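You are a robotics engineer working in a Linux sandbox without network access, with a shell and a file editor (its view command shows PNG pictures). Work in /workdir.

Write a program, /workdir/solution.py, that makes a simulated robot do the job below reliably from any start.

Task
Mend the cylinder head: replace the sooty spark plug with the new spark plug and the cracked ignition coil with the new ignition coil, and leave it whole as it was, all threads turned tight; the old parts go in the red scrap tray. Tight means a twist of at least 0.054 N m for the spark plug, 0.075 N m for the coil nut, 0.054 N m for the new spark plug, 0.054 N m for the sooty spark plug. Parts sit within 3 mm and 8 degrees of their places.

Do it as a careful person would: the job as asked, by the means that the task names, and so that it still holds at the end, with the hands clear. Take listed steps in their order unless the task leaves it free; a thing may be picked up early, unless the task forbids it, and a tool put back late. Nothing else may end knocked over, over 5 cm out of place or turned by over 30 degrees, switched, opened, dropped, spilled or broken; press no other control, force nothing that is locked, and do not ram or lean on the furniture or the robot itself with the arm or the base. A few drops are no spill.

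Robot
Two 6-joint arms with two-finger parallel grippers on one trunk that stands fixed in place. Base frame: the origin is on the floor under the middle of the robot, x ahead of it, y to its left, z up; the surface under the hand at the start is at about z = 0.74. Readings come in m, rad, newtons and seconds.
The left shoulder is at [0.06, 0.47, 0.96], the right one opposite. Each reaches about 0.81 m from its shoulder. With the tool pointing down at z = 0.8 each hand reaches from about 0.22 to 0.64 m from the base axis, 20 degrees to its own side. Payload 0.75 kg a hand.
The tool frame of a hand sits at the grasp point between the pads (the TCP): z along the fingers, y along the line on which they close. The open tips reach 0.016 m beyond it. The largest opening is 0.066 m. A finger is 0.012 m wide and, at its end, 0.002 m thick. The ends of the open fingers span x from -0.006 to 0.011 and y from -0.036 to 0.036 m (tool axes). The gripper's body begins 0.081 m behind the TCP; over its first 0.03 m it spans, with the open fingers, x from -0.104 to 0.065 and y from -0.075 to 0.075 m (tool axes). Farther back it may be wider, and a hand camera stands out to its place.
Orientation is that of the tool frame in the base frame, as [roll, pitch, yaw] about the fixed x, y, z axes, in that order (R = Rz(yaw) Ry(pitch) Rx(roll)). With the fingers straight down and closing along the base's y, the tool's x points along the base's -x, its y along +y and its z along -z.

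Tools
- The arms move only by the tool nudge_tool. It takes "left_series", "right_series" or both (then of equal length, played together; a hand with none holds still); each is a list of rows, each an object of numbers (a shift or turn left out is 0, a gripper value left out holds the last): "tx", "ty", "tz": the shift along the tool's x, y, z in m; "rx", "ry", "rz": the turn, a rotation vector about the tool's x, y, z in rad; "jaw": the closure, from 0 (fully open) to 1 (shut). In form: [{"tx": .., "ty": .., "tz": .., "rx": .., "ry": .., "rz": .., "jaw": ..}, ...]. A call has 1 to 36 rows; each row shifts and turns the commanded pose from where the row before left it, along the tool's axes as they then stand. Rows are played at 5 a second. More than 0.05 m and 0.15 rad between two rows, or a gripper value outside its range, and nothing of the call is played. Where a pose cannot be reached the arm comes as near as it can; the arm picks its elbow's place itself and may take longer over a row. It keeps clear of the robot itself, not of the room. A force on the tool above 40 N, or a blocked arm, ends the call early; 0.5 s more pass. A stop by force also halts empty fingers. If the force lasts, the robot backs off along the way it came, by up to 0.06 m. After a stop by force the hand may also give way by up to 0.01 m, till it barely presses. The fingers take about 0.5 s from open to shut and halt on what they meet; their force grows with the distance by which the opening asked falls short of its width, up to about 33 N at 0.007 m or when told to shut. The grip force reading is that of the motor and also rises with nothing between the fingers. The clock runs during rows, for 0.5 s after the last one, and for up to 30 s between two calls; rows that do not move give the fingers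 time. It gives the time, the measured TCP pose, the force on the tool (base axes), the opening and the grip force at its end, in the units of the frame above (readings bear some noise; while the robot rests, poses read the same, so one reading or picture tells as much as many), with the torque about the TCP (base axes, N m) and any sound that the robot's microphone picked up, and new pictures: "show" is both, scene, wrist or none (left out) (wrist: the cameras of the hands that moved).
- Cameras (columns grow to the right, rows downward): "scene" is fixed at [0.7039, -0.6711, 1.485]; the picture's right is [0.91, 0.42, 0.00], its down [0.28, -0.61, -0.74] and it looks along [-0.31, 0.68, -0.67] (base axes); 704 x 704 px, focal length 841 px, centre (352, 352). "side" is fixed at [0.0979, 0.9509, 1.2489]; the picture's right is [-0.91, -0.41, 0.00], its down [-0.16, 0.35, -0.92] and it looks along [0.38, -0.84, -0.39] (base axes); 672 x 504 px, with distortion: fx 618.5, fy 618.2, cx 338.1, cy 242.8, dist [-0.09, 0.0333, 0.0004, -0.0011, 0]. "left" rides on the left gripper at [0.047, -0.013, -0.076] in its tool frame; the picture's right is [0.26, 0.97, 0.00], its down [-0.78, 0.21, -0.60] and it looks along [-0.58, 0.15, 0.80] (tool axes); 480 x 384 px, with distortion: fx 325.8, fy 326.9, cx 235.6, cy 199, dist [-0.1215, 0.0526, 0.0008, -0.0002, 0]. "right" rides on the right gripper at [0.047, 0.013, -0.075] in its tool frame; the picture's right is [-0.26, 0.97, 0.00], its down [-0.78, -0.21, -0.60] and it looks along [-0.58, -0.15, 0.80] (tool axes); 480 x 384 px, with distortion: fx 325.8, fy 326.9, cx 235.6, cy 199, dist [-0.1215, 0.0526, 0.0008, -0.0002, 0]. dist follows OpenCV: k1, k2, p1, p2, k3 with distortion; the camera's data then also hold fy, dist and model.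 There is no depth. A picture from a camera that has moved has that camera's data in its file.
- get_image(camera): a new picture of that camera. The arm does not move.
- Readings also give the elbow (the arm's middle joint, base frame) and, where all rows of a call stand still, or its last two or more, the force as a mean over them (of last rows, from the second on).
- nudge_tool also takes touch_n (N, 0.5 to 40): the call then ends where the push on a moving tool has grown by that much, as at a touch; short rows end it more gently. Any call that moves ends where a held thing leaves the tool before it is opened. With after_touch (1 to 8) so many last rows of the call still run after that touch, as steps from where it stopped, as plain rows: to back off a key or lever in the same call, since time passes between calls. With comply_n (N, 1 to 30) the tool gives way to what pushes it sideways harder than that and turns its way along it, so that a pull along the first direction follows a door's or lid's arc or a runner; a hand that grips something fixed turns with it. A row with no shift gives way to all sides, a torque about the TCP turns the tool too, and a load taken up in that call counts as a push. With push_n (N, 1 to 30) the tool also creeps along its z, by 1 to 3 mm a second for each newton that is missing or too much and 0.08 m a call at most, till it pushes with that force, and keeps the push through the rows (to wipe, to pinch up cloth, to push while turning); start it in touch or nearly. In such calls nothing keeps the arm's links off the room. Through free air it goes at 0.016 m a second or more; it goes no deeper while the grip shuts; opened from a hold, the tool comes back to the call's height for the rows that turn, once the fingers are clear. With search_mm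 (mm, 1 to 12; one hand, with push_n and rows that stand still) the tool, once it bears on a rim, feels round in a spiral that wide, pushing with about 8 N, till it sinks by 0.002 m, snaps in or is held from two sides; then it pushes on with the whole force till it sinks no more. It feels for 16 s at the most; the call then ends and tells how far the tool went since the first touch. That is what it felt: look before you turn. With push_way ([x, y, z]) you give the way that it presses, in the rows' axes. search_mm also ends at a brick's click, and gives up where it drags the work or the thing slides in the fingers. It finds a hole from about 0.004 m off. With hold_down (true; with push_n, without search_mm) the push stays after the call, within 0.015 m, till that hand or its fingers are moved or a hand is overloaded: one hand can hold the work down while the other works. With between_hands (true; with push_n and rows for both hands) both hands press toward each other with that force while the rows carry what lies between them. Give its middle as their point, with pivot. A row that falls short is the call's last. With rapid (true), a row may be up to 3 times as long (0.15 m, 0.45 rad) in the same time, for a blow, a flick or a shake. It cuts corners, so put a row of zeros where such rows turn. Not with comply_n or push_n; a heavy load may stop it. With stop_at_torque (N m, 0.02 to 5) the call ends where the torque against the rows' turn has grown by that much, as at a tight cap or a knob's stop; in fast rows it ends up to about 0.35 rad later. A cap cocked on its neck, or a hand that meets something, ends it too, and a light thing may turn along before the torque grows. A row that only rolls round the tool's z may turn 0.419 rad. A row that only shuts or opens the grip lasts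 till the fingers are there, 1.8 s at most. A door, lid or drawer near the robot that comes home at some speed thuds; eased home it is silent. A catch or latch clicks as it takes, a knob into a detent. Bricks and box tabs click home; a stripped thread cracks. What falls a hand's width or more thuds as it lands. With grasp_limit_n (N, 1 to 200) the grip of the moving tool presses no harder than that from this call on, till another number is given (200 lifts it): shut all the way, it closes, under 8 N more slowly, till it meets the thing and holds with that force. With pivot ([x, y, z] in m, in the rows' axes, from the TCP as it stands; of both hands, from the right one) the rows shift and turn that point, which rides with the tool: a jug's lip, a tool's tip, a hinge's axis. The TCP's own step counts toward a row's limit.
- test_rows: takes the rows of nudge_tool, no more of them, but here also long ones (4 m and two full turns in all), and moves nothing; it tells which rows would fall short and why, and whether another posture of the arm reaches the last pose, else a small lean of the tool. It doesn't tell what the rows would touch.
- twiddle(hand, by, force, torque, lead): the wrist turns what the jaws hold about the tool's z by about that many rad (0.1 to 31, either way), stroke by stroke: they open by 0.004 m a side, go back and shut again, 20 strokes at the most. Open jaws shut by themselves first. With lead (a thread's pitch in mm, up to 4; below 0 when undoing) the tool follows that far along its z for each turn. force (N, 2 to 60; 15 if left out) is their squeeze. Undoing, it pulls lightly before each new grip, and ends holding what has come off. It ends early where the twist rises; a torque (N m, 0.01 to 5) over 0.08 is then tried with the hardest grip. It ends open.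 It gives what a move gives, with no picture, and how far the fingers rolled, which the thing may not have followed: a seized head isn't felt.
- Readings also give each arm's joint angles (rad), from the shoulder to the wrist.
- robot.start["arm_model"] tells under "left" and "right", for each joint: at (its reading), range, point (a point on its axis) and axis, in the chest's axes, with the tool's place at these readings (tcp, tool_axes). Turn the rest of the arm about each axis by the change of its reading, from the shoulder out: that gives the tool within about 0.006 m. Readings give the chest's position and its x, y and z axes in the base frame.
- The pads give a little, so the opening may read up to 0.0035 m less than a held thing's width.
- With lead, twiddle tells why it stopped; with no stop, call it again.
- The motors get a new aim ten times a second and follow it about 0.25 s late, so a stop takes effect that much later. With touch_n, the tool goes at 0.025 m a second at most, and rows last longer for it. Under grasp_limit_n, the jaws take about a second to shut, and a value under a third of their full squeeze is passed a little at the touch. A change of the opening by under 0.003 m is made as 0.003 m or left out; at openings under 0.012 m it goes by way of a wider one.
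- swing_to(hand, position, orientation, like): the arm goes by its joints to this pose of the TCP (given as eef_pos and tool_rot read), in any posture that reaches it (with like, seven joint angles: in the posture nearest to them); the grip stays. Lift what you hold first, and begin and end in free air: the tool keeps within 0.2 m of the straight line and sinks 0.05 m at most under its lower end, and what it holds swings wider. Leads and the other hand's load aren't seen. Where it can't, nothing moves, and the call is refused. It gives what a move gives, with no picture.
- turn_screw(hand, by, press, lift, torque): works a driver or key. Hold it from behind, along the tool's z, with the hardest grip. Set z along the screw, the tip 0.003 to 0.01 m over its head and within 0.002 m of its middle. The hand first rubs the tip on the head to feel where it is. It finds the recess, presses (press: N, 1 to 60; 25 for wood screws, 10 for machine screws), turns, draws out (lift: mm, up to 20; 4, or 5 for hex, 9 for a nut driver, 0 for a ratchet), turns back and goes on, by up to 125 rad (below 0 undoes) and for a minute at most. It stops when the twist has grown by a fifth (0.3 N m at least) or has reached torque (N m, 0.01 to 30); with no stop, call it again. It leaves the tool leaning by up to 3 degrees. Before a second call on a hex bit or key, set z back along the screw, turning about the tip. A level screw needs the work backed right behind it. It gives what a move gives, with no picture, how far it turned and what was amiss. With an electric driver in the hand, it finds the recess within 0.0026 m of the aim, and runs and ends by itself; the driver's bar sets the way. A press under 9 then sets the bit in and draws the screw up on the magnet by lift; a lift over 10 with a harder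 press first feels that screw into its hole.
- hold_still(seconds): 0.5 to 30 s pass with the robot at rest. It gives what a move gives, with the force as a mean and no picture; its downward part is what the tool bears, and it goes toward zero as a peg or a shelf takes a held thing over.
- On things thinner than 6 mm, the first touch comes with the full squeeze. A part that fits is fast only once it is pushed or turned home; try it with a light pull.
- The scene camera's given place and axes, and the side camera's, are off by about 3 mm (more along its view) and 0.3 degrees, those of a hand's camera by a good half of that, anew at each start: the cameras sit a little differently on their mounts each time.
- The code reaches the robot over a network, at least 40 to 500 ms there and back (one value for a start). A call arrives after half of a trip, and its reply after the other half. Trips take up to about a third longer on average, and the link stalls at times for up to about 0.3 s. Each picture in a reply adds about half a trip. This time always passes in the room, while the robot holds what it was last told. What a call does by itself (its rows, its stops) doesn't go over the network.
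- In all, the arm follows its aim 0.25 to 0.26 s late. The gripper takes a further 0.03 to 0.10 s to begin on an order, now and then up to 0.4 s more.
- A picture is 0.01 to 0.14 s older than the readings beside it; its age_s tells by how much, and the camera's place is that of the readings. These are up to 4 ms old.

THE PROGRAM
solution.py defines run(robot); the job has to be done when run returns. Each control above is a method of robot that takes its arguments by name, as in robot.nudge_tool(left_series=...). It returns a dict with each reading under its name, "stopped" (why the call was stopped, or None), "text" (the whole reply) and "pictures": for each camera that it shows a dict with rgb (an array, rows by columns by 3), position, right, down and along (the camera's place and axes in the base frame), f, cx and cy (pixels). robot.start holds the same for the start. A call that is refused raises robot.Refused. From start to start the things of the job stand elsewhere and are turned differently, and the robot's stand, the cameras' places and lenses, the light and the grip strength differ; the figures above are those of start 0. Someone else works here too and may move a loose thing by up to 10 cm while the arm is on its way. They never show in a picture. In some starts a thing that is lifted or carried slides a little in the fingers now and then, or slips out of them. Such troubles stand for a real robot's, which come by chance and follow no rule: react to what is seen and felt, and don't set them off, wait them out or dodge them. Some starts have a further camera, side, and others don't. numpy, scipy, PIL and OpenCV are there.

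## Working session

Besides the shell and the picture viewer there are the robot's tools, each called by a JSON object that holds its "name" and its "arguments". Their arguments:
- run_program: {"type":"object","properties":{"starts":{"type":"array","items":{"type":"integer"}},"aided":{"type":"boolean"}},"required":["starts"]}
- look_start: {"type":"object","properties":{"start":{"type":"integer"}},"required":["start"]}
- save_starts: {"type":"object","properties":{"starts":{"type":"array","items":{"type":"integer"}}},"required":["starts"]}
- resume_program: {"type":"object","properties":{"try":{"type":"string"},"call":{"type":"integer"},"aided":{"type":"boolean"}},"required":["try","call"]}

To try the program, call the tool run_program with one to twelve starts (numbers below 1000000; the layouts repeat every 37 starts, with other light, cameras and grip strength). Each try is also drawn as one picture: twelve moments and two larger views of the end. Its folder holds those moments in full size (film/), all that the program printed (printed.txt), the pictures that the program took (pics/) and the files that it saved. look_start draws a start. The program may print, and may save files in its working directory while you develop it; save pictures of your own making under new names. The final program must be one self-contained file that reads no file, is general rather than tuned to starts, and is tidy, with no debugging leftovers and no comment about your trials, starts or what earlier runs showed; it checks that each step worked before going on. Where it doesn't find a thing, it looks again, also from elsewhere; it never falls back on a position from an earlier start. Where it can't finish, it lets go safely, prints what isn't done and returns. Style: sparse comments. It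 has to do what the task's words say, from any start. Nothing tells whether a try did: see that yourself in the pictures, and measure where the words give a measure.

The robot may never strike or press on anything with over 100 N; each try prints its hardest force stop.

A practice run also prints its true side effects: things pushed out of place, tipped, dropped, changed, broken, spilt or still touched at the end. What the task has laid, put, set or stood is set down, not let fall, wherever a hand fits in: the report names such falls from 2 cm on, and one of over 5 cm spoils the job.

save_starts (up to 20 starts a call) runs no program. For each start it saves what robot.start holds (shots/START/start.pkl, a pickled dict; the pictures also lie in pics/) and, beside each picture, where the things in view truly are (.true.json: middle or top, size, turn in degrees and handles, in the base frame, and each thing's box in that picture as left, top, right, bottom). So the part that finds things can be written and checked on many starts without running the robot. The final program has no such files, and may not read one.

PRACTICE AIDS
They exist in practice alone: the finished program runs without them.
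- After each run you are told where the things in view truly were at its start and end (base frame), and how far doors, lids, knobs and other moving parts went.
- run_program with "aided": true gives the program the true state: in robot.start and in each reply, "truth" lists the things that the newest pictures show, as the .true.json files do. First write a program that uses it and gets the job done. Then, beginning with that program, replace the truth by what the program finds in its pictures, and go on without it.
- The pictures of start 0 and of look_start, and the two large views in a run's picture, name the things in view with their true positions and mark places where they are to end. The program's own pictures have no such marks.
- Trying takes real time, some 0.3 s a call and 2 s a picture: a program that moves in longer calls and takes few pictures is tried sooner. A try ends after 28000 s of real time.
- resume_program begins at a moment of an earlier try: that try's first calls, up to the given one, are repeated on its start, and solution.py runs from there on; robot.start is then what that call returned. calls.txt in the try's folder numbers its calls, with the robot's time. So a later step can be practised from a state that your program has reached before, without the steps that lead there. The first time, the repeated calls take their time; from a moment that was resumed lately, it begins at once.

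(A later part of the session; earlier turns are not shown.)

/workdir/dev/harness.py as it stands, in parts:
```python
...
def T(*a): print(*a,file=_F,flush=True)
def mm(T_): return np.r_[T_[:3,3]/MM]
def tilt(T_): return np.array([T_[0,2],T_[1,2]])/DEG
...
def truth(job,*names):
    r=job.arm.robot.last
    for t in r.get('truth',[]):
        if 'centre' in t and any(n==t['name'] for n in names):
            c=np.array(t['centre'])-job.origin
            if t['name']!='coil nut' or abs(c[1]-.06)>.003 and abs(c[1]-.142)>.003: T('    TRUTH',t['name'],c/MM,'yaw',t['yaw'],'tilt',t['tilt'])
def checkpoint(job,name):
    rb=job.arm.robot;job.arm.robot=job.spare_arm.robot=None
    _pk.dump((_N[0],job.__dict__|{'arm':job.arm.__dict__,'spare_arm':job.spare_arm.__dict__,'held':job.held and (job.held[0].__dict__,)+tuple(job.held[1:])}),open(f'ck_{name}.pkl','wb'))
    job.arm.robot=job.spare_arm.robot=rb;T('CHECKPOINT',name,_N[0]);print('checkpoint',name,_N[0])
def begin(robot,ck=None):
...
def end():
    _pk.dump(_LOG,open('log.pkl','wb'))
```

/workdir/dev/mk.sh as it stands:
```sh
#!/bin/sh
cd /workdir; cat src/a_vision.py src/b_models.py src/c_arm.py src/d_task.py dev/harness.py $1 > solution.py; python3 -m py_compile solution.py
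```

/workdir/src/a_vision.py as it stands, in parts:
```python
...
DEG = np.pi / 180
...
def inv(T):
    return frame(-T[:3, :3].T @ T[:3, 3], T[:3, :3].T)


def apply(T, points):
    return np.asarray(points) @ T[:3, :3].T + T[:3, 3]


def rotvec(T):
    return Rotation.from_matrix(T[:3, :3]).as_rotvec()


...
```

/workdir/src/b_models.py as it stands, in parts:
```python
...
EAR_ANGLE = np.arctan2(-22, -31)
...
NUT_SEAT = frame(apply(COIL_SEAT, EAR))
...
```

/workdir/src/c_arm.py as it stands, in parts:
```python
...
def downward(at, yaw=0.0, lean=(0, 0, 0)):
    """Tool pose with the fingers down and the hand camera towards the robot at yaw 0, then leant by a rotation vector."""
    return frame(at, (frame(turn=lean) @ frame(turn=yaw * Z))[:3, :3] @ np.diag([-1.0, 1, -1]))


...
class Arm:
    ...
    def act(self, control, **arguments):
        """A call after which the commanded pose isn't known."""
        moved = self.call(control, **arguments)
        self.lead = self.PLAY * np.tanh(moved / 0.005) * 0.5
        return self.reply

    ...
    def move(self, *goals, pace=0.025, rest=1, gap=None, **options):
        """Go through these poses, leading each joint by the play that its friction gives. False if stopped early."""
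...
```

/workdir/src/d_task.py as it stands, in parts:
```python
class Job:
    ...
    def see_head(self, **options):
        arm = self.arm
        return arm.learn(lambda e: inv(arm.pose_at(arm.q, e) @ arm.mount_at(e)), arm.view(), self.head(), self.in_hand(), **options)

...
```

```bash
cd /workdir && sed -n '/^#17/,$p' runs/008_start25/trace.txt | cut -c1-420; ls runs/008_start25 runs/008_start25/ov
```

```text
#17 t=None get_image {'camera': 'right'} gap=None F=None Tz=0 taken
    fit n=918 solids=59 q=0.75 d= [-0.2 -0.2 -0.3 -0.   0.1 -0. ] sd [0.1 0.1 0.1 0.  0.  0. ]
#18 t=48.3 nudge_tool {'right_series': 4} gap=0.0258 F=[1.0, 0.3, 1.0] Tz=0.0
    at [-31.6 -21.8 159.6] miss [-0.6  0.2  0. ] [-0.3  0.   0.1]
#19 t=49.7 nudge_tool {'right_series': 2} gap=0.0258 F=[1.1, 1.3, 0.2] Tz=0.03
    at [-32.  -22.7 157.4] miss [-1.  -0.7 -2.2] [-0.1  0.1  0.1]
#20 t=51.2 nudge_tool {'right_series': 2} gap=0.0258 F=[-0.7, -0.2, -1.0] Tz=0.0
    at [-31.9 -22.2 159.7] miss [-0.9 -0.2  0.1] [-0.2  0.2 -0.1]
#21 t=52.5 nudge_tool {'right_series': 2} gap=0.0258 F=[1.7, 2.5, -0.3] Tz=0.0
    at [-30.2 -21.  160.1] miss [0.8 1.  0.5] [ 0.1 -0.2 -0.1]
#22 t=53.9 nudge_tool {'right_series': 2} gap=0.0258 F=[1.8, 2.7, -0.6] Tz=0.01
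    at [-31.2 -21.7 158.9] miss [-0.2  0.3 -0.7] [ 0.2  0.  -0. ]
#23 t=None get_image {'camera': 'right'} gap=None F=None Tz=0 taken
    fit n=954 solids=59 q=0.68 d= [-0.2  0.3  0.  -0.   0.  -0. ] sd [0.1 0.1 0.1 0.  0.  0. ]
CHECKPOINT nut 23
#24 t=66.7 twiddle {'hand': 'right', 'by': -6.3, 'force': 20, 'lead': -1.0} gap=0.0201 F=[-4.2, -2.7, 4.8] Tz=-0.26 stops so far: 1 stopped: the arm was blocked (hand on something outside); the commanded pose is now the measured one fingers rolled: -1.798 strokes: 2
   at [-32.8 -24.9 160.2] [-1.1  0.1] [  -1.3   -0.1 -100.5]
#25 t=None get_image {'camera': 'right'} gap=None F=None Tz=0 taken
    fit n=705 solids=59 q=0.62 d= [ 0.6  0.4  0.2 -0.  -0.1  0.1] sd [0.1 0.1 0.1 0.  0.  0. ]
    TRUTH coil nut [-31. -22. 147.] yaw 13.0 tilt 0
#26 t=76.6 twiddle {'hand': 'right', 'by': -6.3, 'force': 20, 'lead': -1.0} gap=0.0201 F=[-5.6, -3.5, 2.5] Tz=-0.32 stops so far: 2 stopped: the arm was blocked (hand on something outside); the commanded pose is now the measured one fingers rolled: 0.0 strokes: 1
   at [-33.2 -25.3 160.5] [-1.5  0.6] [  -1.7   -0.6 -103.3]
#27 t=None get_image {'camera': 'right'} gap=None F=None Tz=0 taken
    fit n=710 solids=59 q=0.60 d= [-0.2  0.2 -0.2  0.   0.   0.1] sd [0.1 0.1 0.1 0.  0.  0. ]
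    TRUTH coil nut [-31. -22. 147.] yaw 18.0 tilt 0
#28 t=87.2 twiddle {'hand': 'right', 'by': -6.3, 'force': 20, 'lead': -1.0} gap=0.0201 F=[-6.2, -4.8, 2.0] Tz=-0.36 stops so far: 3 stopped: the arm was blocked (hand on something outside); the commanded pose is now the measured one fingers rolled: 0.0 strokes: 1
   at [-33.3 -25.3 161.1] [-1.9  0.5] [  -2.2   -0.5 -104.6]
#29 t=None get_image {'camera': 'right'} gap=None F=None Tz=0 taken
    fit n=714 solids=59 q=0.58 d= [ 0.   0.  -0.1 -0.  -0.   0.1] sd [0.1 0.1 0.1 0.  0.  0. ]
    TRUTH coil nut [-31. -22. 147.] yaw 20.0 tilt 0
#30 t=97.8 twiddle {'hand': 'right', 'by': -6.3, 'force': 20, 'lead': -1.0} gap=0.0197 F=[-8.3, -6.4, 3.4] Tz=-0.39 stops so far: 4 stopped: the arm was blocked (hand on something outside); the commanded pose is now the measured one fingers rolled: -0.017 strokes: 1
   at [-33.4 -25.3 161.7] [-2.4  0.9] [  -2.9   -1.  -106.7]
#31 t=None get_image {'camera': 'right'} gap=None F=None Tz=0 taken
    fit n=716 solids=59 q=0.59 d= [-0.2 -0.1 -0.1 -0.   0.   0.1] sd [0.1 0.1 0.1 0.  0.  0. ]
    TRUTH coil nut [-31. -22. 147.] yaw 23.0 tilt 0
#32 t=108.8 twiddle {'hand': 'right', 'by': -6.3, 'force': 20, 'lead': -1.0} gap=0.0197 F=[-7.3, -5.8, 2.6] Tz=-0.39 stops so far: 5 stopped: the arm was blocked (hand on something outside); the commanded pose is now the measured one fingers rolled: -0.087 strokes: 1
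   at [-32.8 -25.  162.2] [-3.   1.6] [  -3.5   -2.  -111. ]
#33 t=None get_image {'camera': 'right'} gap=None F=None Tz=0 taken
    fit n=678 solids=59 q=0.60 d= [ 0.5  0.4 -0.1  0.   0.   0. ] sd [0.1 0.1 0.1 0.  0.  0. ]
    TRUTH coil nut [-31. -22. 147.] yaw 28.0 tilt 0
#34 t=197.2 twiddle {'hand': 'right', 'by': -6.3, 'force': 20, 'lead': -1.0} gap=0.0167 F=[0.7, -0.3, 0.6] Tz=0.01 stops so far: 5 fingers rolled: -0.873 strokes: 2 stopped: the grip shut on nothing
   at [-31.2 -23.8 157.2] [-3.   1.8] [-3.   1.8 12.9]
#35 t=None get_image {'camera': 'right'} gap=None F=None Tz=0 taken
    fit n=805 solids=59 q=0.69 d= [-0.3  0.2  0.2  0.1  0.1  0. ] sd [0.1 0.1 0.1 0.  0.  0. ]
    TRUTH coil nut [-31. -22. 147.] yaw 92.0 tilt 0
runs/008_start25:
calls.txt
ck_nut.pkl
film
film.png
log.pkl
ov
pics
printed.txt
solution.py
trace.txt

runs/008_start25/ov:
003.jpg
004.jpg
005.jpg
006.jpg
007.jpg
008.jpg
009.jpg
010.jpg
011.jpg
012.jpg
017.jpg
023.jpg
025.jpg
027.jpg
029.jpg
031.jpg
033.jpg
035.jpg
```

View /workdir/runs/008_start25/film.png

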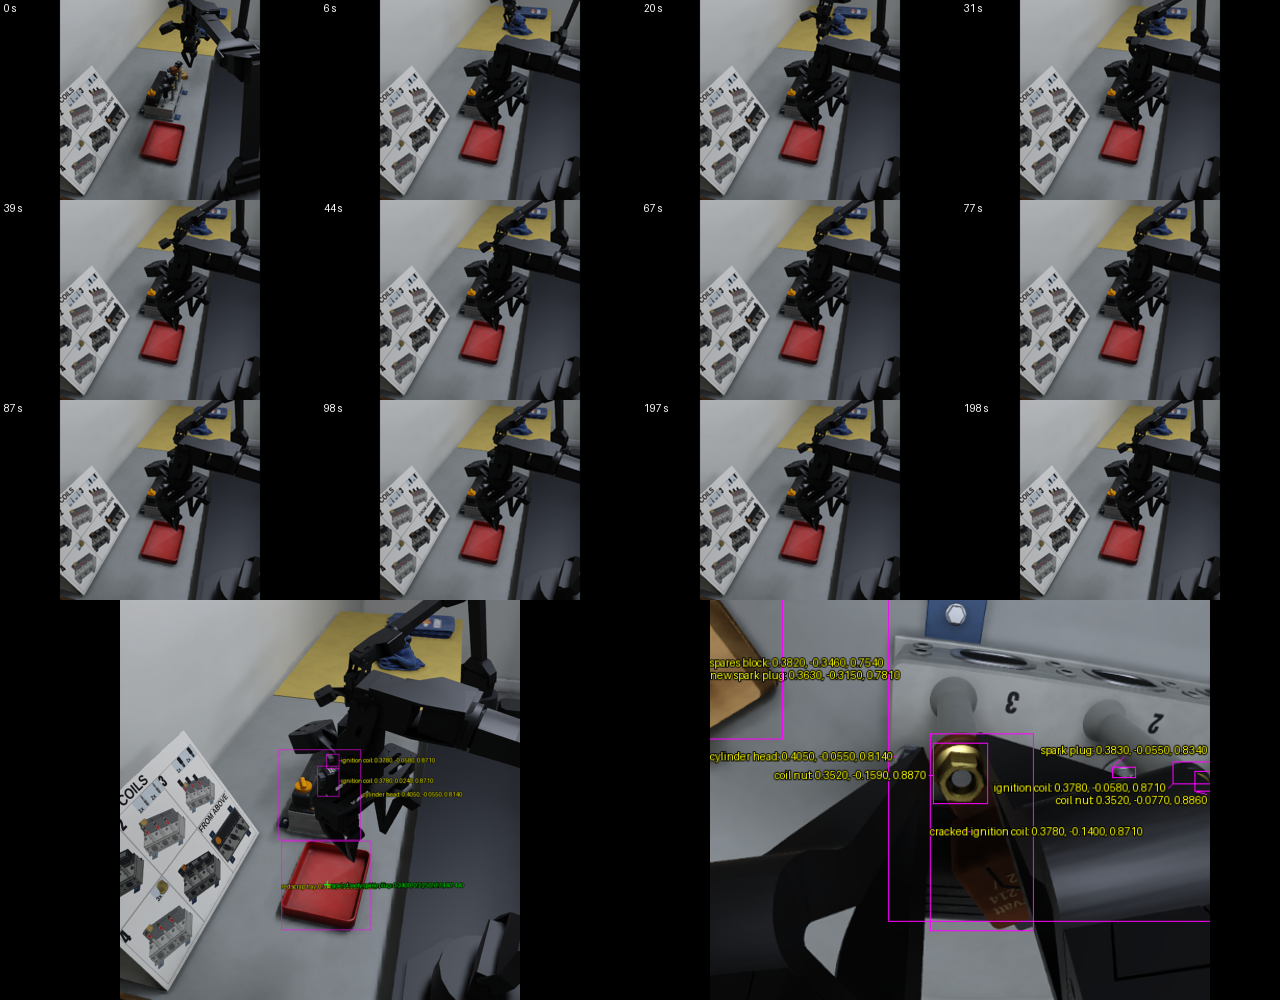

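```bash
cd /workdir && cat > dev/x.py <<'E'
def run(robot):
    job=begin(robot,'008_start25/ck_nut.pkl');arm=job.arm
    try:
        z=0
        for i in range(30):
            grip=downward(apply(NUT_SEAT,(0,0,0.0156+0.003+z)),EAR_ANGLE+np.pi-30*DEG)
            arm.move(grip,gap=0.021,rest=2)
            r=arm.act('twiddle',hand='right',by=-1.05,force=20,lead=-1.0)
            T('   at',mm(arm.pose),tilt(arm.pose),rotvec(inv(grip)@arm.pose)/DEG)
            truth(job,'coil nut')
            z+=0.001/6
            if i%4==3: job.see_head();truth(job,'coil nut')
            if r['stopped'] or 'stopped' in r['text']: break
        job.see_head();truth(job,'coil nut')
    finally: end()
E
dev/mk.sh dev/x.py
```

```text
(no output)
```

{"name": "resume_program", "arguments": {"try": "008_start25", "call": 23, "aided": true}}

```text
start 25: the program ran to its end; ended at 379 s after 68 calls; force stops 0; side effects: none; picture: runs/009_start25/film.png
truly, at the start (base frame, m): cylinder head middle [0.405, -0.055, 0.814], turned -90.0 degrees; spark plug middle [0.383, 0.027, 0.834], turned -90.0 degrees; ignition coil middle [0.378, 0.024, 0.871], turned -90.0 degrees; coil nut middle [0.352, 0.005, 0.886], turned -90.0 degrees; spark plug middle [0.383, -0.055, 0.834], turned -90.0 degrees; ignition coil middle [0.378, -0.058, 0.871], turned -90.0 degrees; coil nut middle [0.352, -0.077, 0.886], turned -90.0 degrees; new spark plug middle [0.363, -0.315, 0.781], turned -57.0 degrees; new ignition coil middle [0.394, -0.374, 0.778], turned -57.0 degrees; coil nut middle [0.352, -0.159, 0.886], turned -90.0 degrees; sooty spark plug middle [0.383, -0.137, 0.834], turned -90.0 degrees; cracked ignition coil middle [0.378, -0.14, 0.871], turned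 -90.0 degrees; red scrap tray top [0.34, 0.225, 0.744], turned -90.0 degrees; red scrap tray middle [0.34, 0.225, 0.755], turned -90.0 degrees; spares block middle [0.382, -0.346, 0.754], turned -57.0 degrees
truly, at the end (base frame, m): cylinder head middle [0.405, -0.055, 0.814], turned -90.0 degrees; spark plug middle [0.383, 0.027, 0.834], turned -90.0 degrees; ignition coil middle [0.378, 0.024, 0.871], turned -90.0 degrees; coil nut middle [0.352, 0.005, 0.886], turned -90.0 degrees; spark plug middle [0.383, -0.055, 0.834], turned -90.0 degrees; ignition coil middle [0.378, -0.058, 0.871], turned -90.0 degrees; coil nut middle [0.352, -0.077, 0.886], turned -90.0 degrees; new spark plug middle [0.363, -0.315, 0.781], turned -57.0 degrees; new ignition coil middle [0.394, -0.374, 0.778], turned -57.0 degrees; coil nut middle [0.352, -0.159, 0.892], turned -115.0 degrees; sooty spark plug middle [0.383, -0.137, 0.834], turned -90.0 degrees; cracked ignition coil middle [0.378, -0.14, 0.871], turned -90.0 degrees; red scrap tray top [0.34, 0.225, 0.744], turned -90.0 degrees; spares block middle [0.382, -0.346, 0.754], turned -57.0 degrees; red scrap tray middle [0.34, 0.225, 0.755], turned -90.0 degrees
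```

```bash
cd /workdir && cat runs/009_start25/trace.txt | cut -c1-330 | sed 's/nudge_tool/nt/; s/right_series/rs/' | grep -v "^    at \[" | head -150
```

```text
#24 t=57.2 nt {'rs': 8} gap=0.0211 F=[0.4, 0.1, -0.9] Tz=-0.02
#25 t=70.6 twiddle {'hand': 'right', 'by': -1.05, 'force': 20, 'lead': -1.0} gap=0.0238 F=[-0.2, 0.0, -0.6] Tz=0.0 fingers rolled: -1.047 strokes: 2
   at [-31.3 -22.2 159.9] [-0.1  0.2] [ -0.2  -0.  -33.8]
    TRUTH coil nut [-31. -22. 146.] yaw -52.0 tilt 0
#26 t=73.3 nt {'rs': 8} gap=0.0207 F=[-1.0, -1.2, 0.7] Tz=0.01
#27 t=79.8 twiddle {'hand': 'right', 'by': -1.05, 'force': 20, 'lead': -1.0} gap=0.0214 F=[-1.6, -1.4, -1.0] Tz=-0.05 fingers rolled: -1.047 strokes: 1
   at [-31.8 -23.  161.2] [-0.2 -0.6] [  0.4   0.5 -60.1]
    TRUTH coil nut [-31. -22. 147.] yaw 6.0 tilt 0
#28 t=83.5 nt {'rs': 13} gap=0.0214 F=[0.1, 1.0, 3.6] Tz=0.01
#29 t=90.5 twiddle {'hand': 'right', 'by': -1.05, 'force': 20, 'lead': -1.0} gap=0.0214 F=[-0.6, 0.3, 0.0] Tz=-0.03 fingers rolled: -1.047 strokes: 1
   at [-31.  -21.3 161. ] [0.  0.2] [ -0.2  -0.2 -59.4]
    TRUTH coil nut [-31. -22. 147.] yaw 64.0 tilt 0
#30 t=94.2 nt {'rs': 13} gap=0.0214 F=[0.3, -0.1, 0.2] Tz=-0.01
#31 t=100.7 twiddle {'hand': 'right', 'by': -1.05, 'force': 20, 'lead': -1.0} gap=0.0214 F=[1.9, 1.7, -0.3] Tz=0.0 fingers rolled: -1.047 strokes: 1
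   at [-31.1 -22.  161.3] [0.1 0.1] [ -0.   -0.2 -60. ]
    TRUTH coil nut [-31. -22. 147.] yaw 124.0 tilt 0
#32 t=None get_image {'camera': 'right'} gap=None F=None Tz=0 taken
    fit n=1128 solids=59 q=0.69 d= [ 0.1 -0.1  0.3 -0.1 -0.   0.1] sd [0.1 0.1 0.1 0.  0.  0. ]
    TRUTH coil nut [-31. -22. 147.] yaw 124.0 tilt 0
#33 t=105.9 nt {'rs': 13} gap=0.0214 F=[0.6, -0.3, 0.5] Tz=0.0
#34 t=112.6 twiddle {'hand': 'right', 'by': -1.05, 'force': 20, 'lead': -1.0} gap=0.0214 F=[-1.3, 0.2, 0.3] Tz=-0.01 fingers rolled: -1.047 strokes: 1
   at [-31.4 -22.6 161.3] [-0.1 -0.1] [  0.    0.2 -59.6]
    TRUTH coil nut [-31. -22. 147.] yaw -175.0 tilt 0
#35 t=116.3 nt {'rs': 13} gap=0.0214 F=[0.6, 0.0, -0.1] Tz=-0.01
#36 t=122.8 twiddle {'hand': 'right', 'by': -1.05, 'force': 20, 'lead': -1.0} gap=0.0214 F=[2.2, 0.6, 0.8] Tz=-0.07 fingers rolled: -1.047 strokes: 1
   at [-31.1 -21.  161.1] [0.  0.1] [ -0.1  -0.1 -59.7]
    TRUTH coil nut [-31. -22. 147.] yaw -115.0 tilt 0
#37 t=126.4 nt {'rs': 13} gap=0.0214 F=[1.2, 1.4, 0.8] Tz=0.05
#38 t=133.0 twiddle {'hand': 'right', 'by': -1.05, 'force': 20, 'lead': -1.0} gap=0.0214 F=[0.4, -0.1, 0.4] Tz=0.02 fingers rolled: -1.047 strokes: 1
   at [-31.3 -22.3 161. ] [-0.1 -0. ] [ -0.    0.1 -60.2]
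    TRUTH coil nut [-31. -22. 148.] yaw -56.0 tilt 0
#39 t=136.6 nt {'rs': 13} gap=0.0214 F=[-0.5, 0.0, -0.5] Tz=-0.03
#40 t=143.5 twiddle {'hand': 'right', 'by': -1.05, 'force': 20, 'lead': -1.0} gap=0.0214 F=[-0.1, 0.3, 0.3] Tz=-0.01 fingers rolled: -1.047 strokes: 1
   at [-30.9 -21.3 160.9] [0.1 0.1] [ -0.   -0.1 -59.4]
    TRUTH coil nut [-31. -22. 148.] yaw 4.0 tilt 0
#41 t=None get_image {'camera': 'right'} gap=None F=None Tz=0 taken
    fit n=1125 solids=59 q=0.67 d= [ 0.1  0.   0.3 -0.1 -0.1 -0.1] sd [0.1 0.1 0.1 0.  0.  0. ]
    TRUTH coil nut [-31. -22. 148.] yaw 4.0 tilt 0
#42 t=148.4 nt {'rs': 13} gap=0.0214 F=[-2.0, -1.9, 0.2] Tz=0.0
#43 t=155.1 twiddle {'hand': 'right', 'by': -1.05, 'force': 20, 'lead': -1.0} gap=0.0214 F=[0.2, -0.8, 0.4] Tz=-0.01 fingers rolled: -1.047 strokes: 1
   at [-31.5 -22.5 161. ] [-0.2 -0.3] [  0.1   0.3 -59.6]
    TRUTH coil nut [-31. -22. 148.] yaw 65.0 tilt 0
#44 t=158.7 nt {'rs': 13} gap=0.0211 F=[0.7, 0.4, 3.6] Tz=0.04
#45 t=165.3 twiddle {'hand': 'right', 'by': -1.05, 'force': 20, 'lead': -1.0} gap=0.0214 F=[1.0, 1.7, 0.1] Tz=-0.02 fingers rolled: -1.047 strokes: 1
   at [-30.7 -21.2 161.1] [0.1 0.1] [ -0.   -0.1 -60.2]
    TRUTH coil nut [-31. -22. 148.] yaw 125.0 tilt 0
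#46 t=168.9 nt {'rs': 13} gap=0.0214 F=[2.0, 1.6, -0.5] Tz=0.0
#47 t=175.4 twiddle {'hand': 'right', 'by': -1.05, 'force': 20, 'lead': -1.0} gap=0.0214 F=[0.0, 1.1, -0.6] Tz=0.0 fingers rolled: -1.047 strokes: 1
   at [-31.3 -22.2 161.5] [-0.1 -0.2] [  0.1   0.1 -59.9]
    TRUTH coil nut [-31. -22. 148.] yaw -175.0 tilt 0
#48 t=179.0 nt {'rs': 13} gap=0.0214 F=[1.6, 0.1, -0.9] Tz=-0.02
#49 t=185.5 twiddle {'hand': 'right', 'by': -1.05, 'force': 20, 'lead': -1.0} gap=0.0214 F=[0.4, 0.5, -0.7] Tz=-0.05 fingers rolled: -1.047 strokes: 1
   at [-30.6 -21.7 161.5] [0.  0.2] [ -0.2  -0.2 -59.7]
    TRUTH coil nut [-31. -22. 149.] yaw -116.0 tilt 0
#50 t=None get_image {'camera': 'right'} gap=None F=None Tz=0 taken
    fit n=1117 solids=59 q=0.67 d= [ 0.3 -0.3 -0.1 -0.1 -0.  -0.1] sd [0.1 0.1 0.1 0.  0.  0. ]
    TRUTH coil nut [-31. -22. 149.] yaw -116.0 tilt 0
#51 t=190.6 nt {'rs': 13} gap=0.0214 F=[1.1, 0.3, -0.6] Tz=0.01
#52 t=197.1 twiddle {'hand': 'right', 'by': -1.05, 'force': 20, 'lead': -1.0} gap=0.0214 F=[0.1, -0.2, -0.4] Tz=0.01 fingers rolled: -1.047 strokes: 1
   at [-31.5 -22.5 162.1] [-0.2 -0.1] [ -0.    0.2 -59.8]
    TRUTH coil nut [-31. -22. 149.] yaw -55.0 tilt 0
#53 t=200.7 nt {'rs': 13} gap=0.0214 F=[-0.4, 0.2, -0.8] Tz=-0.01
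#54 t=207.6 twiddle {'hand': 'right', 'by': -1.05, 'force': 20, 'lead': -1.0} gap=0.0214 F=[-0.9, -0.3, -0.2] Tz=0.0 fingers rolled: -1.047 strokes: 1
   at [-31.3 -22.4 162.9] [-0.1 -0.2] [  0.1   0.1 -59.8]
    TRUTH coil nut [-31. -22. 149.] yaw 5.0 tilt 0
#55 t=211.2 nt {'rs': 13} gap=0.0214 F=[1.0, 0.7, 0.0] Tz=0.01
#56 t=217.7 twiddle {'hand': 'right', 'by': -1.05, 'force': 20, 'lead': -1.0} gap=0.0214 F=[0.9, 0.9, 0.7] Tz=-0.03 fingers rolled: -1.047 strokes: 1
   at [-29.9 -20.7 163.1] [0.2 0.6] [ -0.4  -0.5 -59.4]
    TRUTH coil nut [-31. -22. 149.] yaw 65.0 tilt 0
#57 t=221.4 nt {'rs': 13} gap=0.0214 F=[0.2, 1.7, 0.8] Tz=0.01
#58 t=227.9 twiddle {'hand': 'right', 'by': -1.05, 'force': 20, 'lead': -1.0} gap=0.0214 F=[-0.6, 0.1, 0.7] Tz=-0.04 fingers rolled: -1.047 strokes: 1
   at [-31.1 -22.4 162.7] [ 0.2 -0.3] [  0.4   0.1 -60.1]
    TRUTH coil nut [-31. -22. 149.] yaw 125.0 tilt 0
#59 t=None get_image {'camera': 'right'} gap=None F=None Tz=0 taken
    fit n=1118 solids=59 q=0.67 d= [ 0.2  0.1 -0.  -0.  -0.1  0.1] sd [0.1 0.1 0.1 0.  0.  0. ]
    TRUTH coil nut [-31. -22. 149.] yaw 125.0 tilt 0
#60 t=233.3 nt {'rs': 13} gap=0.0214 F=[-0.9, -0.4, 0.4] Tz=0.07
#61 t=239.9 twiddle {'hand': 'right', 'by': -1.05, 'force': 20, 'lead': -1.0} gap=0.0214 F=[0.8, -0.7, 0.9] Tz=0.02 fingers rolled: -1.047 strokes: 1
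   at [-31.5 -23.3 162.7] [-0.2 -0.3] [  0.1   0.4 -59.7]
    TRUTH coil nut [-31. -22. 150.] yaw -175.0 tilt 0
#62 t=243.6 nt {'rs': 13} gap=0.0214 F=[-1.1, -0.2, 0.4] Tz=0.02
#63 t=250.5 twiddle {'hand': 'right', 'by': -1.05, 'force': 20, 'lead': -1.0} gap=0.0214 F=[0.7, 0.6, 0.6] Tz=-0.01 fingers rolled: -1.047 strokes: 1
   at [-30.5 -20.7 163.2] [0.1 0.2] [ -0.1  -0.2 -59.8]
    TRUTH coil nut [-31. -22. 150.] yaw -115.0 tilt 0
#64 t=254.1 nt {'rs': 13} gap=0.0214 F=[1.8, 1.6, -0.3] Tz=0.01
#65 t=260.6 twiddle {'hand': 'right', 'by': -1.05, 'force': 20, 'lead': -1.0} gap=0.0214 F=[1.1, 1.3, 0.3] Tz=0.02 fingers rolled: -1.047 strokes: 1
   at [-31.  -21.3 163.2] [-0.   0.1] [ -0.2  -0.  -59.9]
    TRUTH coil nut [-31. -22. 150.] yaw -55.0 tilt 0
#66 t=264.4 nt {'rs': 13} gap=0.0214 F=[2.2, 1.2, 1.1] Tz=-0.01
#67 t=270.9 twiddle {'hand': 'right', 'by': -1.05, 'force': 20, 'lead': -1.0} gap=0.0214 F=[0.7, 0.7, -0.3] Tz=0.05 fingers rolled: -1.047 strokes: 1
   at [-31.7 -23.2 163.1] [-0.1 -0.3] [  0.2   0.3 -59.7]
    TRUTH coil nut [-31. -22. 150.] yaw 5.0 tilt 0
#68 t=None get_image {'camera': 'right'} gap=None F=None Tz=0 taken
    fit n=1111 solids=59 q=0.65 d= [ 0.1  0.   0.2 -0.1 -0.1  0.1] sd [0.1 0.1 0.1 0.  0.  0. ]
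    TRUTH coil nut [-31. -22. 150.] yaw 5.0 tilt 0
#69 t=275.8 nt {'rs': 13} gap=0.0214 F=[-2.3, -1.8, 0.1] Tz=-0.02
#70 t=282.5 twiddle {'hand': 'right', 'by': -1.05, 'force': 20, 'lead': -1.0} gap=0.0214 F=[0.3, -0.3, 0.2] Tz=0.02 fingers rolled: -1.047 strokes: 1
   at [-30.3 -21.2 163.4] [0.1 0. ] [  0.1  -0.1 -59.9]
    TRUTH coil nut [-31. -22. 150.] yaw 65.0 tilt 0
#71 t=286.1 nt {'rs': 13} gap=0.0214 F=[1.1, -0.4, 0.4] Tz=0.0
#72 t=292.6 twiddle {'hand': 'right', 'by': -1.05, 'force': 20, 'lead': -1.0} gap=0.0248 F=[1.1, 1.4, 0.7] Tz=-0.05 fingers rolled: -1.047 strokes: 1
   at [-30.3 -22.2 162.6] [-0.1  0.1] [ -0.1   0.  -59.6]
    TRUTH coil nut [-31. -22. 151.] yaw 133.0 tilt 0
#73 t=296.2 nt {'rs': 13} gap=0.0207 F=[1.6, 1.4, -0.1] Tz=-0.04
#74 t=302.7 twiddle {'hand': 'right', 'by': -1.05, 'force': 20, 'lead': -1.0} gap=0.0258 F=[0.7, 2.0, 0.2] Tz=-0.07 fingers rolled: -1.047 strokes: 1
   at [-31.3 -22.1 162.6] [0. 0.] [ -0.   -0.  -60.1]
    TRUTH coil nut [-31. -22. 151.] yaw -168.0 tilt 0
#75 t=306.4 nt {'rs': 13} gap=0.0207 F=[-1.2, -0.5, -0.9] Tz=0.03
#76 t=313.0 twiddle {'hand': 'right', 'by': -1.05, 'force': 20, 'lead': -1.0} gap=0.0214 F=[-0.7, -1.0, -1.1] Tz=0.0 fingers rolled: -1.047 strokes: 1
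   at [-31.9 -23.  164.3] [-0.4 -0.2] [ -0.    0.4 -59.7]
    TRUTH coil nut [-31. -22. 151.] yaw -113.0 tilt 0
#77 t=None get_image {'camera': 'right'} gap=None F=None Tz=0 taken
    fit n=1116 solids=59 q=0.66 d= [-0.2 -0.2  0.2 -0.   0.  -0. ] sd [0.1 0.1 0.1 0.  0.  0. ]
    TRUTH coil nut [-31. -22. 151.] yaw -113.0 tilt 0
#78 t=318.3 nt {'rs': 13} gap=0.0214 F=[-0.1, 0.5, 0.5] Tz=0.0
#79 t=325.1 twiddle {'hand': 'right', 'by': -1.05, 'force': 20, 'lead': -1.0} gap=0.0214 F=[0.8, 0.7, 0.1] Tz=-0.03 fingers rolled: -1.047 strokes: 1
   at [-30.1 -20.1 164.9] [0.4 0.2] [  0.1  -0.5 -59.8]
    TRUTH coil nut [-31. -22. 151.] yaw -54.0 tilt 0
#80 t=328.9 nt {'rs': 13} gap=0.0214 F=[1.4, 2.2, 0.2] Tz=0.03
#81 t=335.4 twiddle {'hand': 'right', 'by': -1.05, 'force': 20, 'lead': -1.0} gap=0.0248 F=[1.6, 0.2, 0.1] Tz=-0.01 fingers rolled: -1.047 strokes: 1
   at [-31.5 -23.  163.2] [-0.1  0. ] [ -0.1   0.1 -59.6]
    TRUTH coil nut [-31. -22. 151.] yaw -4.0 tilt 0
#82 t=339.2 nt {'rs': 13} gap=0.0207 F=[-2.1, -2.1, -0.1] Tz=-0.01
#83 t=345.7 twiddle {'hand': 'right', 'by': -1.05, 'force': 20, 'lead': -1.0} gap=0.0214 F=[-0.9, -0.9, 0.4] Tz=0.02 fingers rolled: -1.047 strokes: 1
   at [-31.  -23.6 164.9] [-0.2 -0.4] [  0.2   0.4 -59.7]
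    TRUTH coil nut [-31. -22. 152.] yaw 60.0 tilt 0
#84 t=349.4 nt {'rs': 13} gap=0.0214 F=[0.4, 0.9, -0.2] Tz=-0.02
#85 t=356.1 twiddle {'hand': 'right', 'by': -1.05, 'force': 20, 'lead': -1.0} gap=0.0214 F=[0.5, 1.3, -0.1] Tz=-0.03 fingers rolled: -1.047 strokes: 1
   at [-30.1 -20.1 165. ] [0.1 0.6] [ -0.4  -0.5 -59.9]
    TRUTH coil nut [-31. -22. 152.] yaw 124.0 tilt 0
#86 t=None get_image {'camera': 'right'} gap=None F=None Tz=0 taken
    fit n=1119 solids=59 q=0.65 d= [ 0.3  0.2  0.2 -0.  -0.  -0.1] sd [0.1 0.1 0.1 0.  0.  0. ]
    TRUTH coil nut [-31. -22. 152.] yaw 124.0 tilt 0
#87 t=361.2 nt {'rs': 13} gap=0.0214 F=[0.8, 1.0, 0.6] Tz=0.03
#88 t=367.7 twiddle {'hand': 'right', 'by': -1.05, 'force': 20, 'lead': -1.0} gap=0.0214 F=[0.4, 0.6, -0.1] Tz=-0.01 fingers rolled: -1.047 strokes: 1
   at [-31.4 -22.8 165. ] [-0.  -0.2] [  0.2   0.2 -59.7]
    TRUTH coil nut [-31. -22. 152.] yaw -174.0 tilt 0
#89 t=371.5 nt {'rs': 13} gap=0.0214 F=[1.3, -0.3, 0.3] Tz=-0.03
#90 t=378.1 twiddle {'hand': 'right', 'by': -1.05, 'force': 20, 'lead': -1.0} gap=0.0214 F=[-0.2, 0.2, 0.7] Tz=-0.01 fingers rolled: -1.047 strokes: 1
   at [-31.1 -22.1 165.3] [-0.  -0.1] [  0.    0.1 -59.9]
    TRUTH coil nut [-31. -22. 152.] yaw -115.0 tilt 0
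#91 t=None get_image {'camera': 'right'} gap=None F=None Tz=0 taken
    fit n=1109 solids=59 q=0.64 d= [-0.1 -0.1  0.2 -0.1  0.  -0. ] sd [0.1 0.1 0.1 0.  0.  0. ]
    TRUTH coil nut [-31. -22. 152.] yaw -115.0 tilt 0
```

```bash
cd /workdir && stat -c '%y %n' runs/009_start25/* | cut -c12-19,36-; tail -5 runs/009_start25/calls.txt | cut -c1-300; cat > dev/x.py <<'E'
def run(robot):
    job=begin(robot,'008_start25/ck_nut.pkl');arm=job.arm
    try:
        z=0
        for i in range(60):
            grip=downward(apply(NUT_SEAT,(0,0,0.0156+0.003+z)),EAR_ANGLE+np.pi-30*DEG)
            arm.move(grip,gap=0.021,rest=2)
            if i==28: checkpoint(job,'nut5')
            r=arm.act('twiddle',hand='right',by=-1.05,force=20,lead=-1.25)
            T('   at',mm(arm.pose),tilt(arm.pose),rotvec(inv(grip)@arm.pose)/DEG)
            truth(job,'coil nut')
            z+=0.00125/6
            if r['stopped'] or 'stopped' in r['text']: break
        job.see_head();truth(job,'coil nut')
        checkpoint(job,'nutoff')
    finally: end()
E
dev/mk.sh dev/x.py
```

```text
00:00:00 runs/009_start25/calls.txt
22:47:28 runs/009_start25/film
00:00:00 runs/009_start25/film.png
22:46:55 runs/009_start25/log.pkl
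22:46:55 runs/009_start25/ov
22:46:54 runs/009_start25/pics
22:33:58 runs/009_start25/printed.txt
22:33:58 runs/009_start25/solution.py
22:46:55 runs/009_start25/trace.txt
87 361.2 s nudge_tool
88 367.7 s twiddle
89 371.5 s nudge_tool
90 378.1 s twiddle
91 378.8 s get_image
```

{"name": "resume_program", "arguments": {"try": "008_start25", "call": 23, "aided": true}}

```text
start 25: the program ran to its end; ended at 678 s after 121 calls; force stops 0; side effects: none; picture: runs/010_start25/film.png
truly, at the start (base frame, m): cylinder head middle [0.405, -0.055, 0.814], turned -90.0 degrees; spark plug middle [0.383, 0.027, 0.834], turned -90.0 degrees; ignition coil middle [0.378, 0.024, 0.871], turned -90.0 degrees; coil nut middle [0.352, 0.005, 0.886], turned -90.0 degrees; spark plug middle [0.383, -0.055, 0.834], turned -90.0 degrees; ignition coil middle [0.378, -0.058, 0.871], turned -90.0 degrees; coil nut middle [0.352, -0.077, 0.886], turned -90.0 degrees; new spark plug middle [0.363, -0.315, 0.781], turned -57.0 degrees; new ignition coil middle [0.394, -0.374, 0.778], turned -57.0 degrees; coil nut middle [0.352, -0.159, 0.886], turned -90.0 degrees; sooty spark plug middle [0.383, -0.137, 0.834], turned -90.0 degrees; cracked ignition coil middle [0.378, -0.14, 0.871], turned -90.0 degrees; red scrap tray top [0.34, 0.225, 0.744], turned -90.0 degrees; red scrap tray middle [0.34, 0.225, 0.755], turned -90.0 degrees; spares block middle [0.382, -0.346, 0.754], turned -57.0 degrees
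truly, at the end (base frame, m): cylinder head middle [0.405, -0.055, 0.814], turned -90.0 degrees; spark plug middle [0.383, 0.027, 0.834], turned -90.0 degrees; ignition coil middle [0.378, 0.024, 0.871], turned -90.0 degrees; spark plug middle [0.383, -0.055, 0.834], turned -90.0 degrees; ignition coil middle [0.378, -0.058, 0.871], turned -90.0 degrees; coil nut middle [0.352, -0.077, 0.886], turned -90.0 degrees; new spark plug middle [0.363, -0.315, 0.781], turned -57.0 degrees; new ignition coil middle [0.394, -0.374, 0.778], turned -57.0 degrees; coil nut middle [0.352, -0.159, 0.893], turned -114.0 degrees; sooty spark plug middle [0.383, -0.137, 0.834], turned -90.0 degrees; cracked ignition coil middle [0.378, -0.14, 0.871], turned -90.0 degrees; red scrap tray top [0.34, 0.225, 0.744], turned -90.0 degrees; spares block middle [0.382, -0.346, 0.754], turned -57.0 degrees; red scrap tray middle [0.34, 0.225, 0.755], turned -90.0 degrees
checkpoint nut5 80
checkpoint nutoff 144
```

```bash
cd /workdir; grep -v "nudge_tool\|^    at \[" runs/010_start25/trace.txt | sed "s/{'hand.*}//" | tail -36 | cut -c1-260
```

```text
   at [-31.5 -22.2 170. ] [ 0.  -0.2] [  0.2   0.1 -59.7]
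    TRUTH coil nut [-31. -22. 153.] yaw 5.0 tilt 0
#125 t=584.5 twiddle  gap=0.0214 F=[0.1, 0.6, -1.1] Tz=-0.03 fingers rolled: -1.047 strokes: 1
   at [-31.4 -21.8 170.2] [-0.1  0.1] [ -0.2   0.1 -59.8]
    TRUTH coil nut [-31. -22. 153.] yaw 65.0 tilt 0
#127 t=594.7 twiddle  gap=0.0214 F=[-1.0, -1.2, -0.1] Tz=0.0 fingers rolled: -1.047 strokes: 1
   at [-31.2 -21.8 170.6] [ 0.  -0.1] [  0.1   0.  -59.7]
    TRUTH coil nut [-31. -22. 153.] yaw 125.0 tilt 0
#129 t=605.0 twiddle  gap=0.0211 F=[-1.1, 0.1, -1.2] Tz=-0.01 fingers rolled: -1.047 strokes: 1
   at [-31.1 -21.7 171. ] [-0.1 -0.1] [  0.    0.1 -59.8]
    TRUTH coil nut [-31. -22. 153.] yaw -175.0 tilt 0
#131 t=615.5 twiddle  gap=0.0214 F=[1.5, 0.8, 1.0] Tz=-0.02 fingers rolled: -1.047 strokes: 1
   at [-30.9 -21.4 170.8] [0.2 0.1] [  0.   -0.2 -59.9]
    TRUTH coil nut [-31. -22. 153.] yaw -115.0 tilt 0
#133 t=625.6 twiddle  gap=0.0211 F=[0.1, 0.5, -0.5] Tz=0.0 fingers rolled: -1.047 strokes: 1
   at [-31.3 -22.5 170.7] [-0.  0.] [ -0.   -0.  -59.7]
    TRUTH coil nut [-31. -22. 153.] yaw -55.0 tilt 0
#135 t=635.8 twiddle  gap=0.0211 F=[-0.1, -1.3, -0.7] Tz=-0.03 fingers rolled: -1.047 strokes: 1
   at [-31.1 -22.6 171.5] [-0.2 -0. ] [ -0.1   0.2 -59.8]
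    TRUTH coil nut [-31. -22. 153.] yaw 5.0 tilt 0
#137 t=645.9 twiddle  gap=0.0211 F=[-1.3, -1.3, -0.5] Tz=0.02 fingers rolled: -1.047 strokes: 1
   at [-30.7 -21.2 172.4] [ 0.1 -0.1] [  0.1  -0.  -59.7]
    TRUTH coil nut [-31. -22. 153.] yaw 65.0 tilt 0
#139 t=656.1 twiddle  gap=0.0201 F=[1.5, 0.3, 0.5] Tz=-0.02 fingers rolled: -1.047 strokes: 1
   at [-30.6 -21.6 171.2] [0.  0.1] [ -0.1  -0.1 -59.7]
    TRUTH coil nut [-31. -22. 153.] yaw 125.0 tilt 0
#141 t=666.2 twiddle  gap=0.0214 F=[-0.4, -0.2, -1.6] Tz=0.02 fingers rolled: -1.047 strokes: 1
   at [-31.8 -23.1 171.7] [-0.3 -0.2] [ -0.    0.4 -60.1]
    TRUTH coil nut [-31. -22. 153.] yaw -173.0 tilt 0
#143 t=676.4 twiddle  gap=0.0214 F=[0.4, 0.4, -0.8] Tz=0.0 fingers rolled: -1.047 strokes: 1
   at [-31.5 -21.  171.9] [0.  0.2] [ -0.1  -0.1 -59.4]
    TRUTH coil nut [-31. -22. 153.] yaw -114.0 tilt 0
#144 t=None get_image {'camera': 'right'} gap=None F=None Tz=0 taken
    fit n=1125 solids=59 q=0.66 d= [ 0.1 -0.2  0.1 -0.1 -0.   0. ] sd [0.1 0.1 0.1 0.  0.  0. ]
    TRUTH coil nut [-31. -22. 153.] yaw -114.0 tilt 0
CHECKPOINT nutoff 144
```

```bash
cd /workdir && for d in runs/006_* runs/007* runs/008* runs/010*; do echo $d $(stat -c '%y' $d/solution.py | cut -c12-19) $(stat -c '%y' $d/log.pkl | cut -c12-19) $(stat -c '%y' $d/film | cut -c12-19) $(tail -1 $d/calls.txt); done; stat -c '%y %n' runs/008_start25/ov/* | cut -c12-21,36-; cat runs/008_start25/calls.txt | tr '\n' ';'; grep "TRUTH" runs/010_start25/trace.txt | awk '{print $6,$8}' | tr '\n' ';'; nproc; uptime
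```

```text
runs/006_start1 22:10:24 22:11:51 22:11:59 22 52.8 s nudge_tool
runs/006_start10 22:09:56 22:11:30 22:11:39 22 57.5 s nudge_tool
runs/006_start11 22:09:56 22:11:28 22:11:37 22 56.0 s nudge_tool
runs/006_start22 22:09:56 22:11:22 22:11:30 22 50.2 s nudge_tool
runs/006_start5 22:09:56 22:11:23 22:11:31 22 49.9 s nudge_tool
runs/006_start7 22:10:23 22:11:48 22:11:56 22 52.3 s nudge_tool
runs/007_start25 22:18:49 22:20:08 22:20:18 14 40.6 s get_image
runs/008_start25 22:22:39 22:30:11 22:30:58 35 197.7 s get_image
runs/010_start25 22:58:04 23:22:53 23:23:29 144 677.1 s get_image
22:22:54.0 runs/008_start25/ov/003.jpg
22:22:59.3 runs/008_start25/ov/004.jpg
22:23:03.1 runs/008_start25/ov/005.jpg
22:23:08.4 runs/008_start25/ov/006.jpg
22:23:12.8 runs/008_start25/ov/007.jpg
22:23:20.5 runs/008_start25/ov/008.jpg
22:23:29.2 runs/008_start25/ov/009.jpg
22:23:42.0 runs/008_start25/ov/010.jpg
22:23:51.1 runs/008_start25/ov/011.jpg
22:23:57.0 runs/008_start25/ov/012.jpg
22:24:14.7 runs/008_start25/ov/017.jpg
22:24:35.3 runs/008_start25/ov/023.jpg
22:25:12.4 runs/008_start25/ov/025.jpg
22:25:40.1 runs/008_start25/ov/027.jpg
22:26:06.0 runs/008_start25/ov/029.jpg
22:26:36.4 runs/008_start25/ov/031.jpg
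22:27:11.0 runs/008_start25/ov/033.jpg
22:30:11.8 runs/008_start25/ov/035.jpg
1 3.1 s nudge_tool;2 5.9 s nudge_tool;3 7.3 s nudge_tool;4 9.6 s nudge_tool;5 11.7 s nudge_tool;6 13.8 s nudge_tool;7 16.4 s nudge_tool;8 20.2 s nudge_tool;9 24.7 s nudge_tool;10 31.3 s nudge_tool;11 35.8 s nudge_tool;12 38.6 s nudge_tool;13 40.9 s nudge_tool;14 42.3 s nudge_tool;15 43.7 s nudge_tool;16 45.1 s nudge_tool;17 45.8 s get_image;18 48.3 s nudge_tool;19 49.7 s nudge_tool;20 51.2 s nudge_tool;21 52.5 s nudge_tool;22 53.9 s nudge_tool;23 54.4 s get_image;24 66.7 s twiddle;25 67.2 s get_image;26 76.6 s twiddle;27 77.0 s get_image;28 87.2 s twiddle;29 87.8 s get_image;30 97.8 s twiddle;31 98.3 s get_image;32 108.8 s twiddle;33 109.3 s get_image;34 197.2 s twiddle;35 197.7 s get_image;146.] -52.0;147.] 6.0;147.] 65.0;147.] 126.0;147.] -174.0;147.] -115.0;148.] -55.0;148.] 5.0;148.] 58.0;148.] 123.0;148.] -177.0;149.] -115.0;149.] -55.0;149.] 5.0;149.] 65.0;149.] 125.0;150.] -175.0;150.] -115.0;150.] -53.0;150.] 6.0;150.] 65.0;151.] 125.0;151.] -175.0;151.] -115.0;151.] -54.0;152.] 5.0;152.] 65.0;152.] 125.0;152.] -174.0;152.] -115.0;153.] -54.0;153.] 5.0;153.] 65.0;153.] 126.0;153.] -175.0;153.] -115.0;153.] -55.0;153.] 6.0;153.] 65.0;153.] 126.0;153.] -175.0;153.] -115.0;153.] -54.0;153.] 6.0;153.] 65.0;153.] 125.0;153.] -175.0;153.] -115.0;153.] -55.0;153.] 5.0;153.] 65.0;153.] 125.0;153.] -175.0;153.] -115.0;153.] -55.0;153.] 5.0;153.] 65.0;153.] 125.0;153.] -173.0;153.] -114.0;153.] -114.0;2
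 23:27:26 up  2:17,  0 users,  load average: 0.00, 0.00, 0.00
```

```bash
cd /workdir
python3 - <<'E'
import pickle,cv2,numpy as np
ims=[]
for s in range(0,36):
    d=pickle.load(open(f'shots/{s}/start.pkl','rb'))
    ims.append(cv2.resize(d['pictures']['scene']['rgb'][...,::-1],(220,200),interpolation=cv2.INTER_AREA))
cv2.imwrite('dev/m.png',np.vstack([np.hstack(ims[i:i+9]) for i in range(0,36,9)]))
m=d['arm_model']['right'];print({k:np.round(v,3).tolist() for k,v in m.items()})
E
```

```text
Traceback (most recent call last):
  File "<stdin>", line 7, in <module>
numpy._core._exceptions._UFuncOutputCastingError: Cannot cast ufunc 'multiply' output from dtype('float64') to dtype('bool') with casting rule 'same_kind'
```

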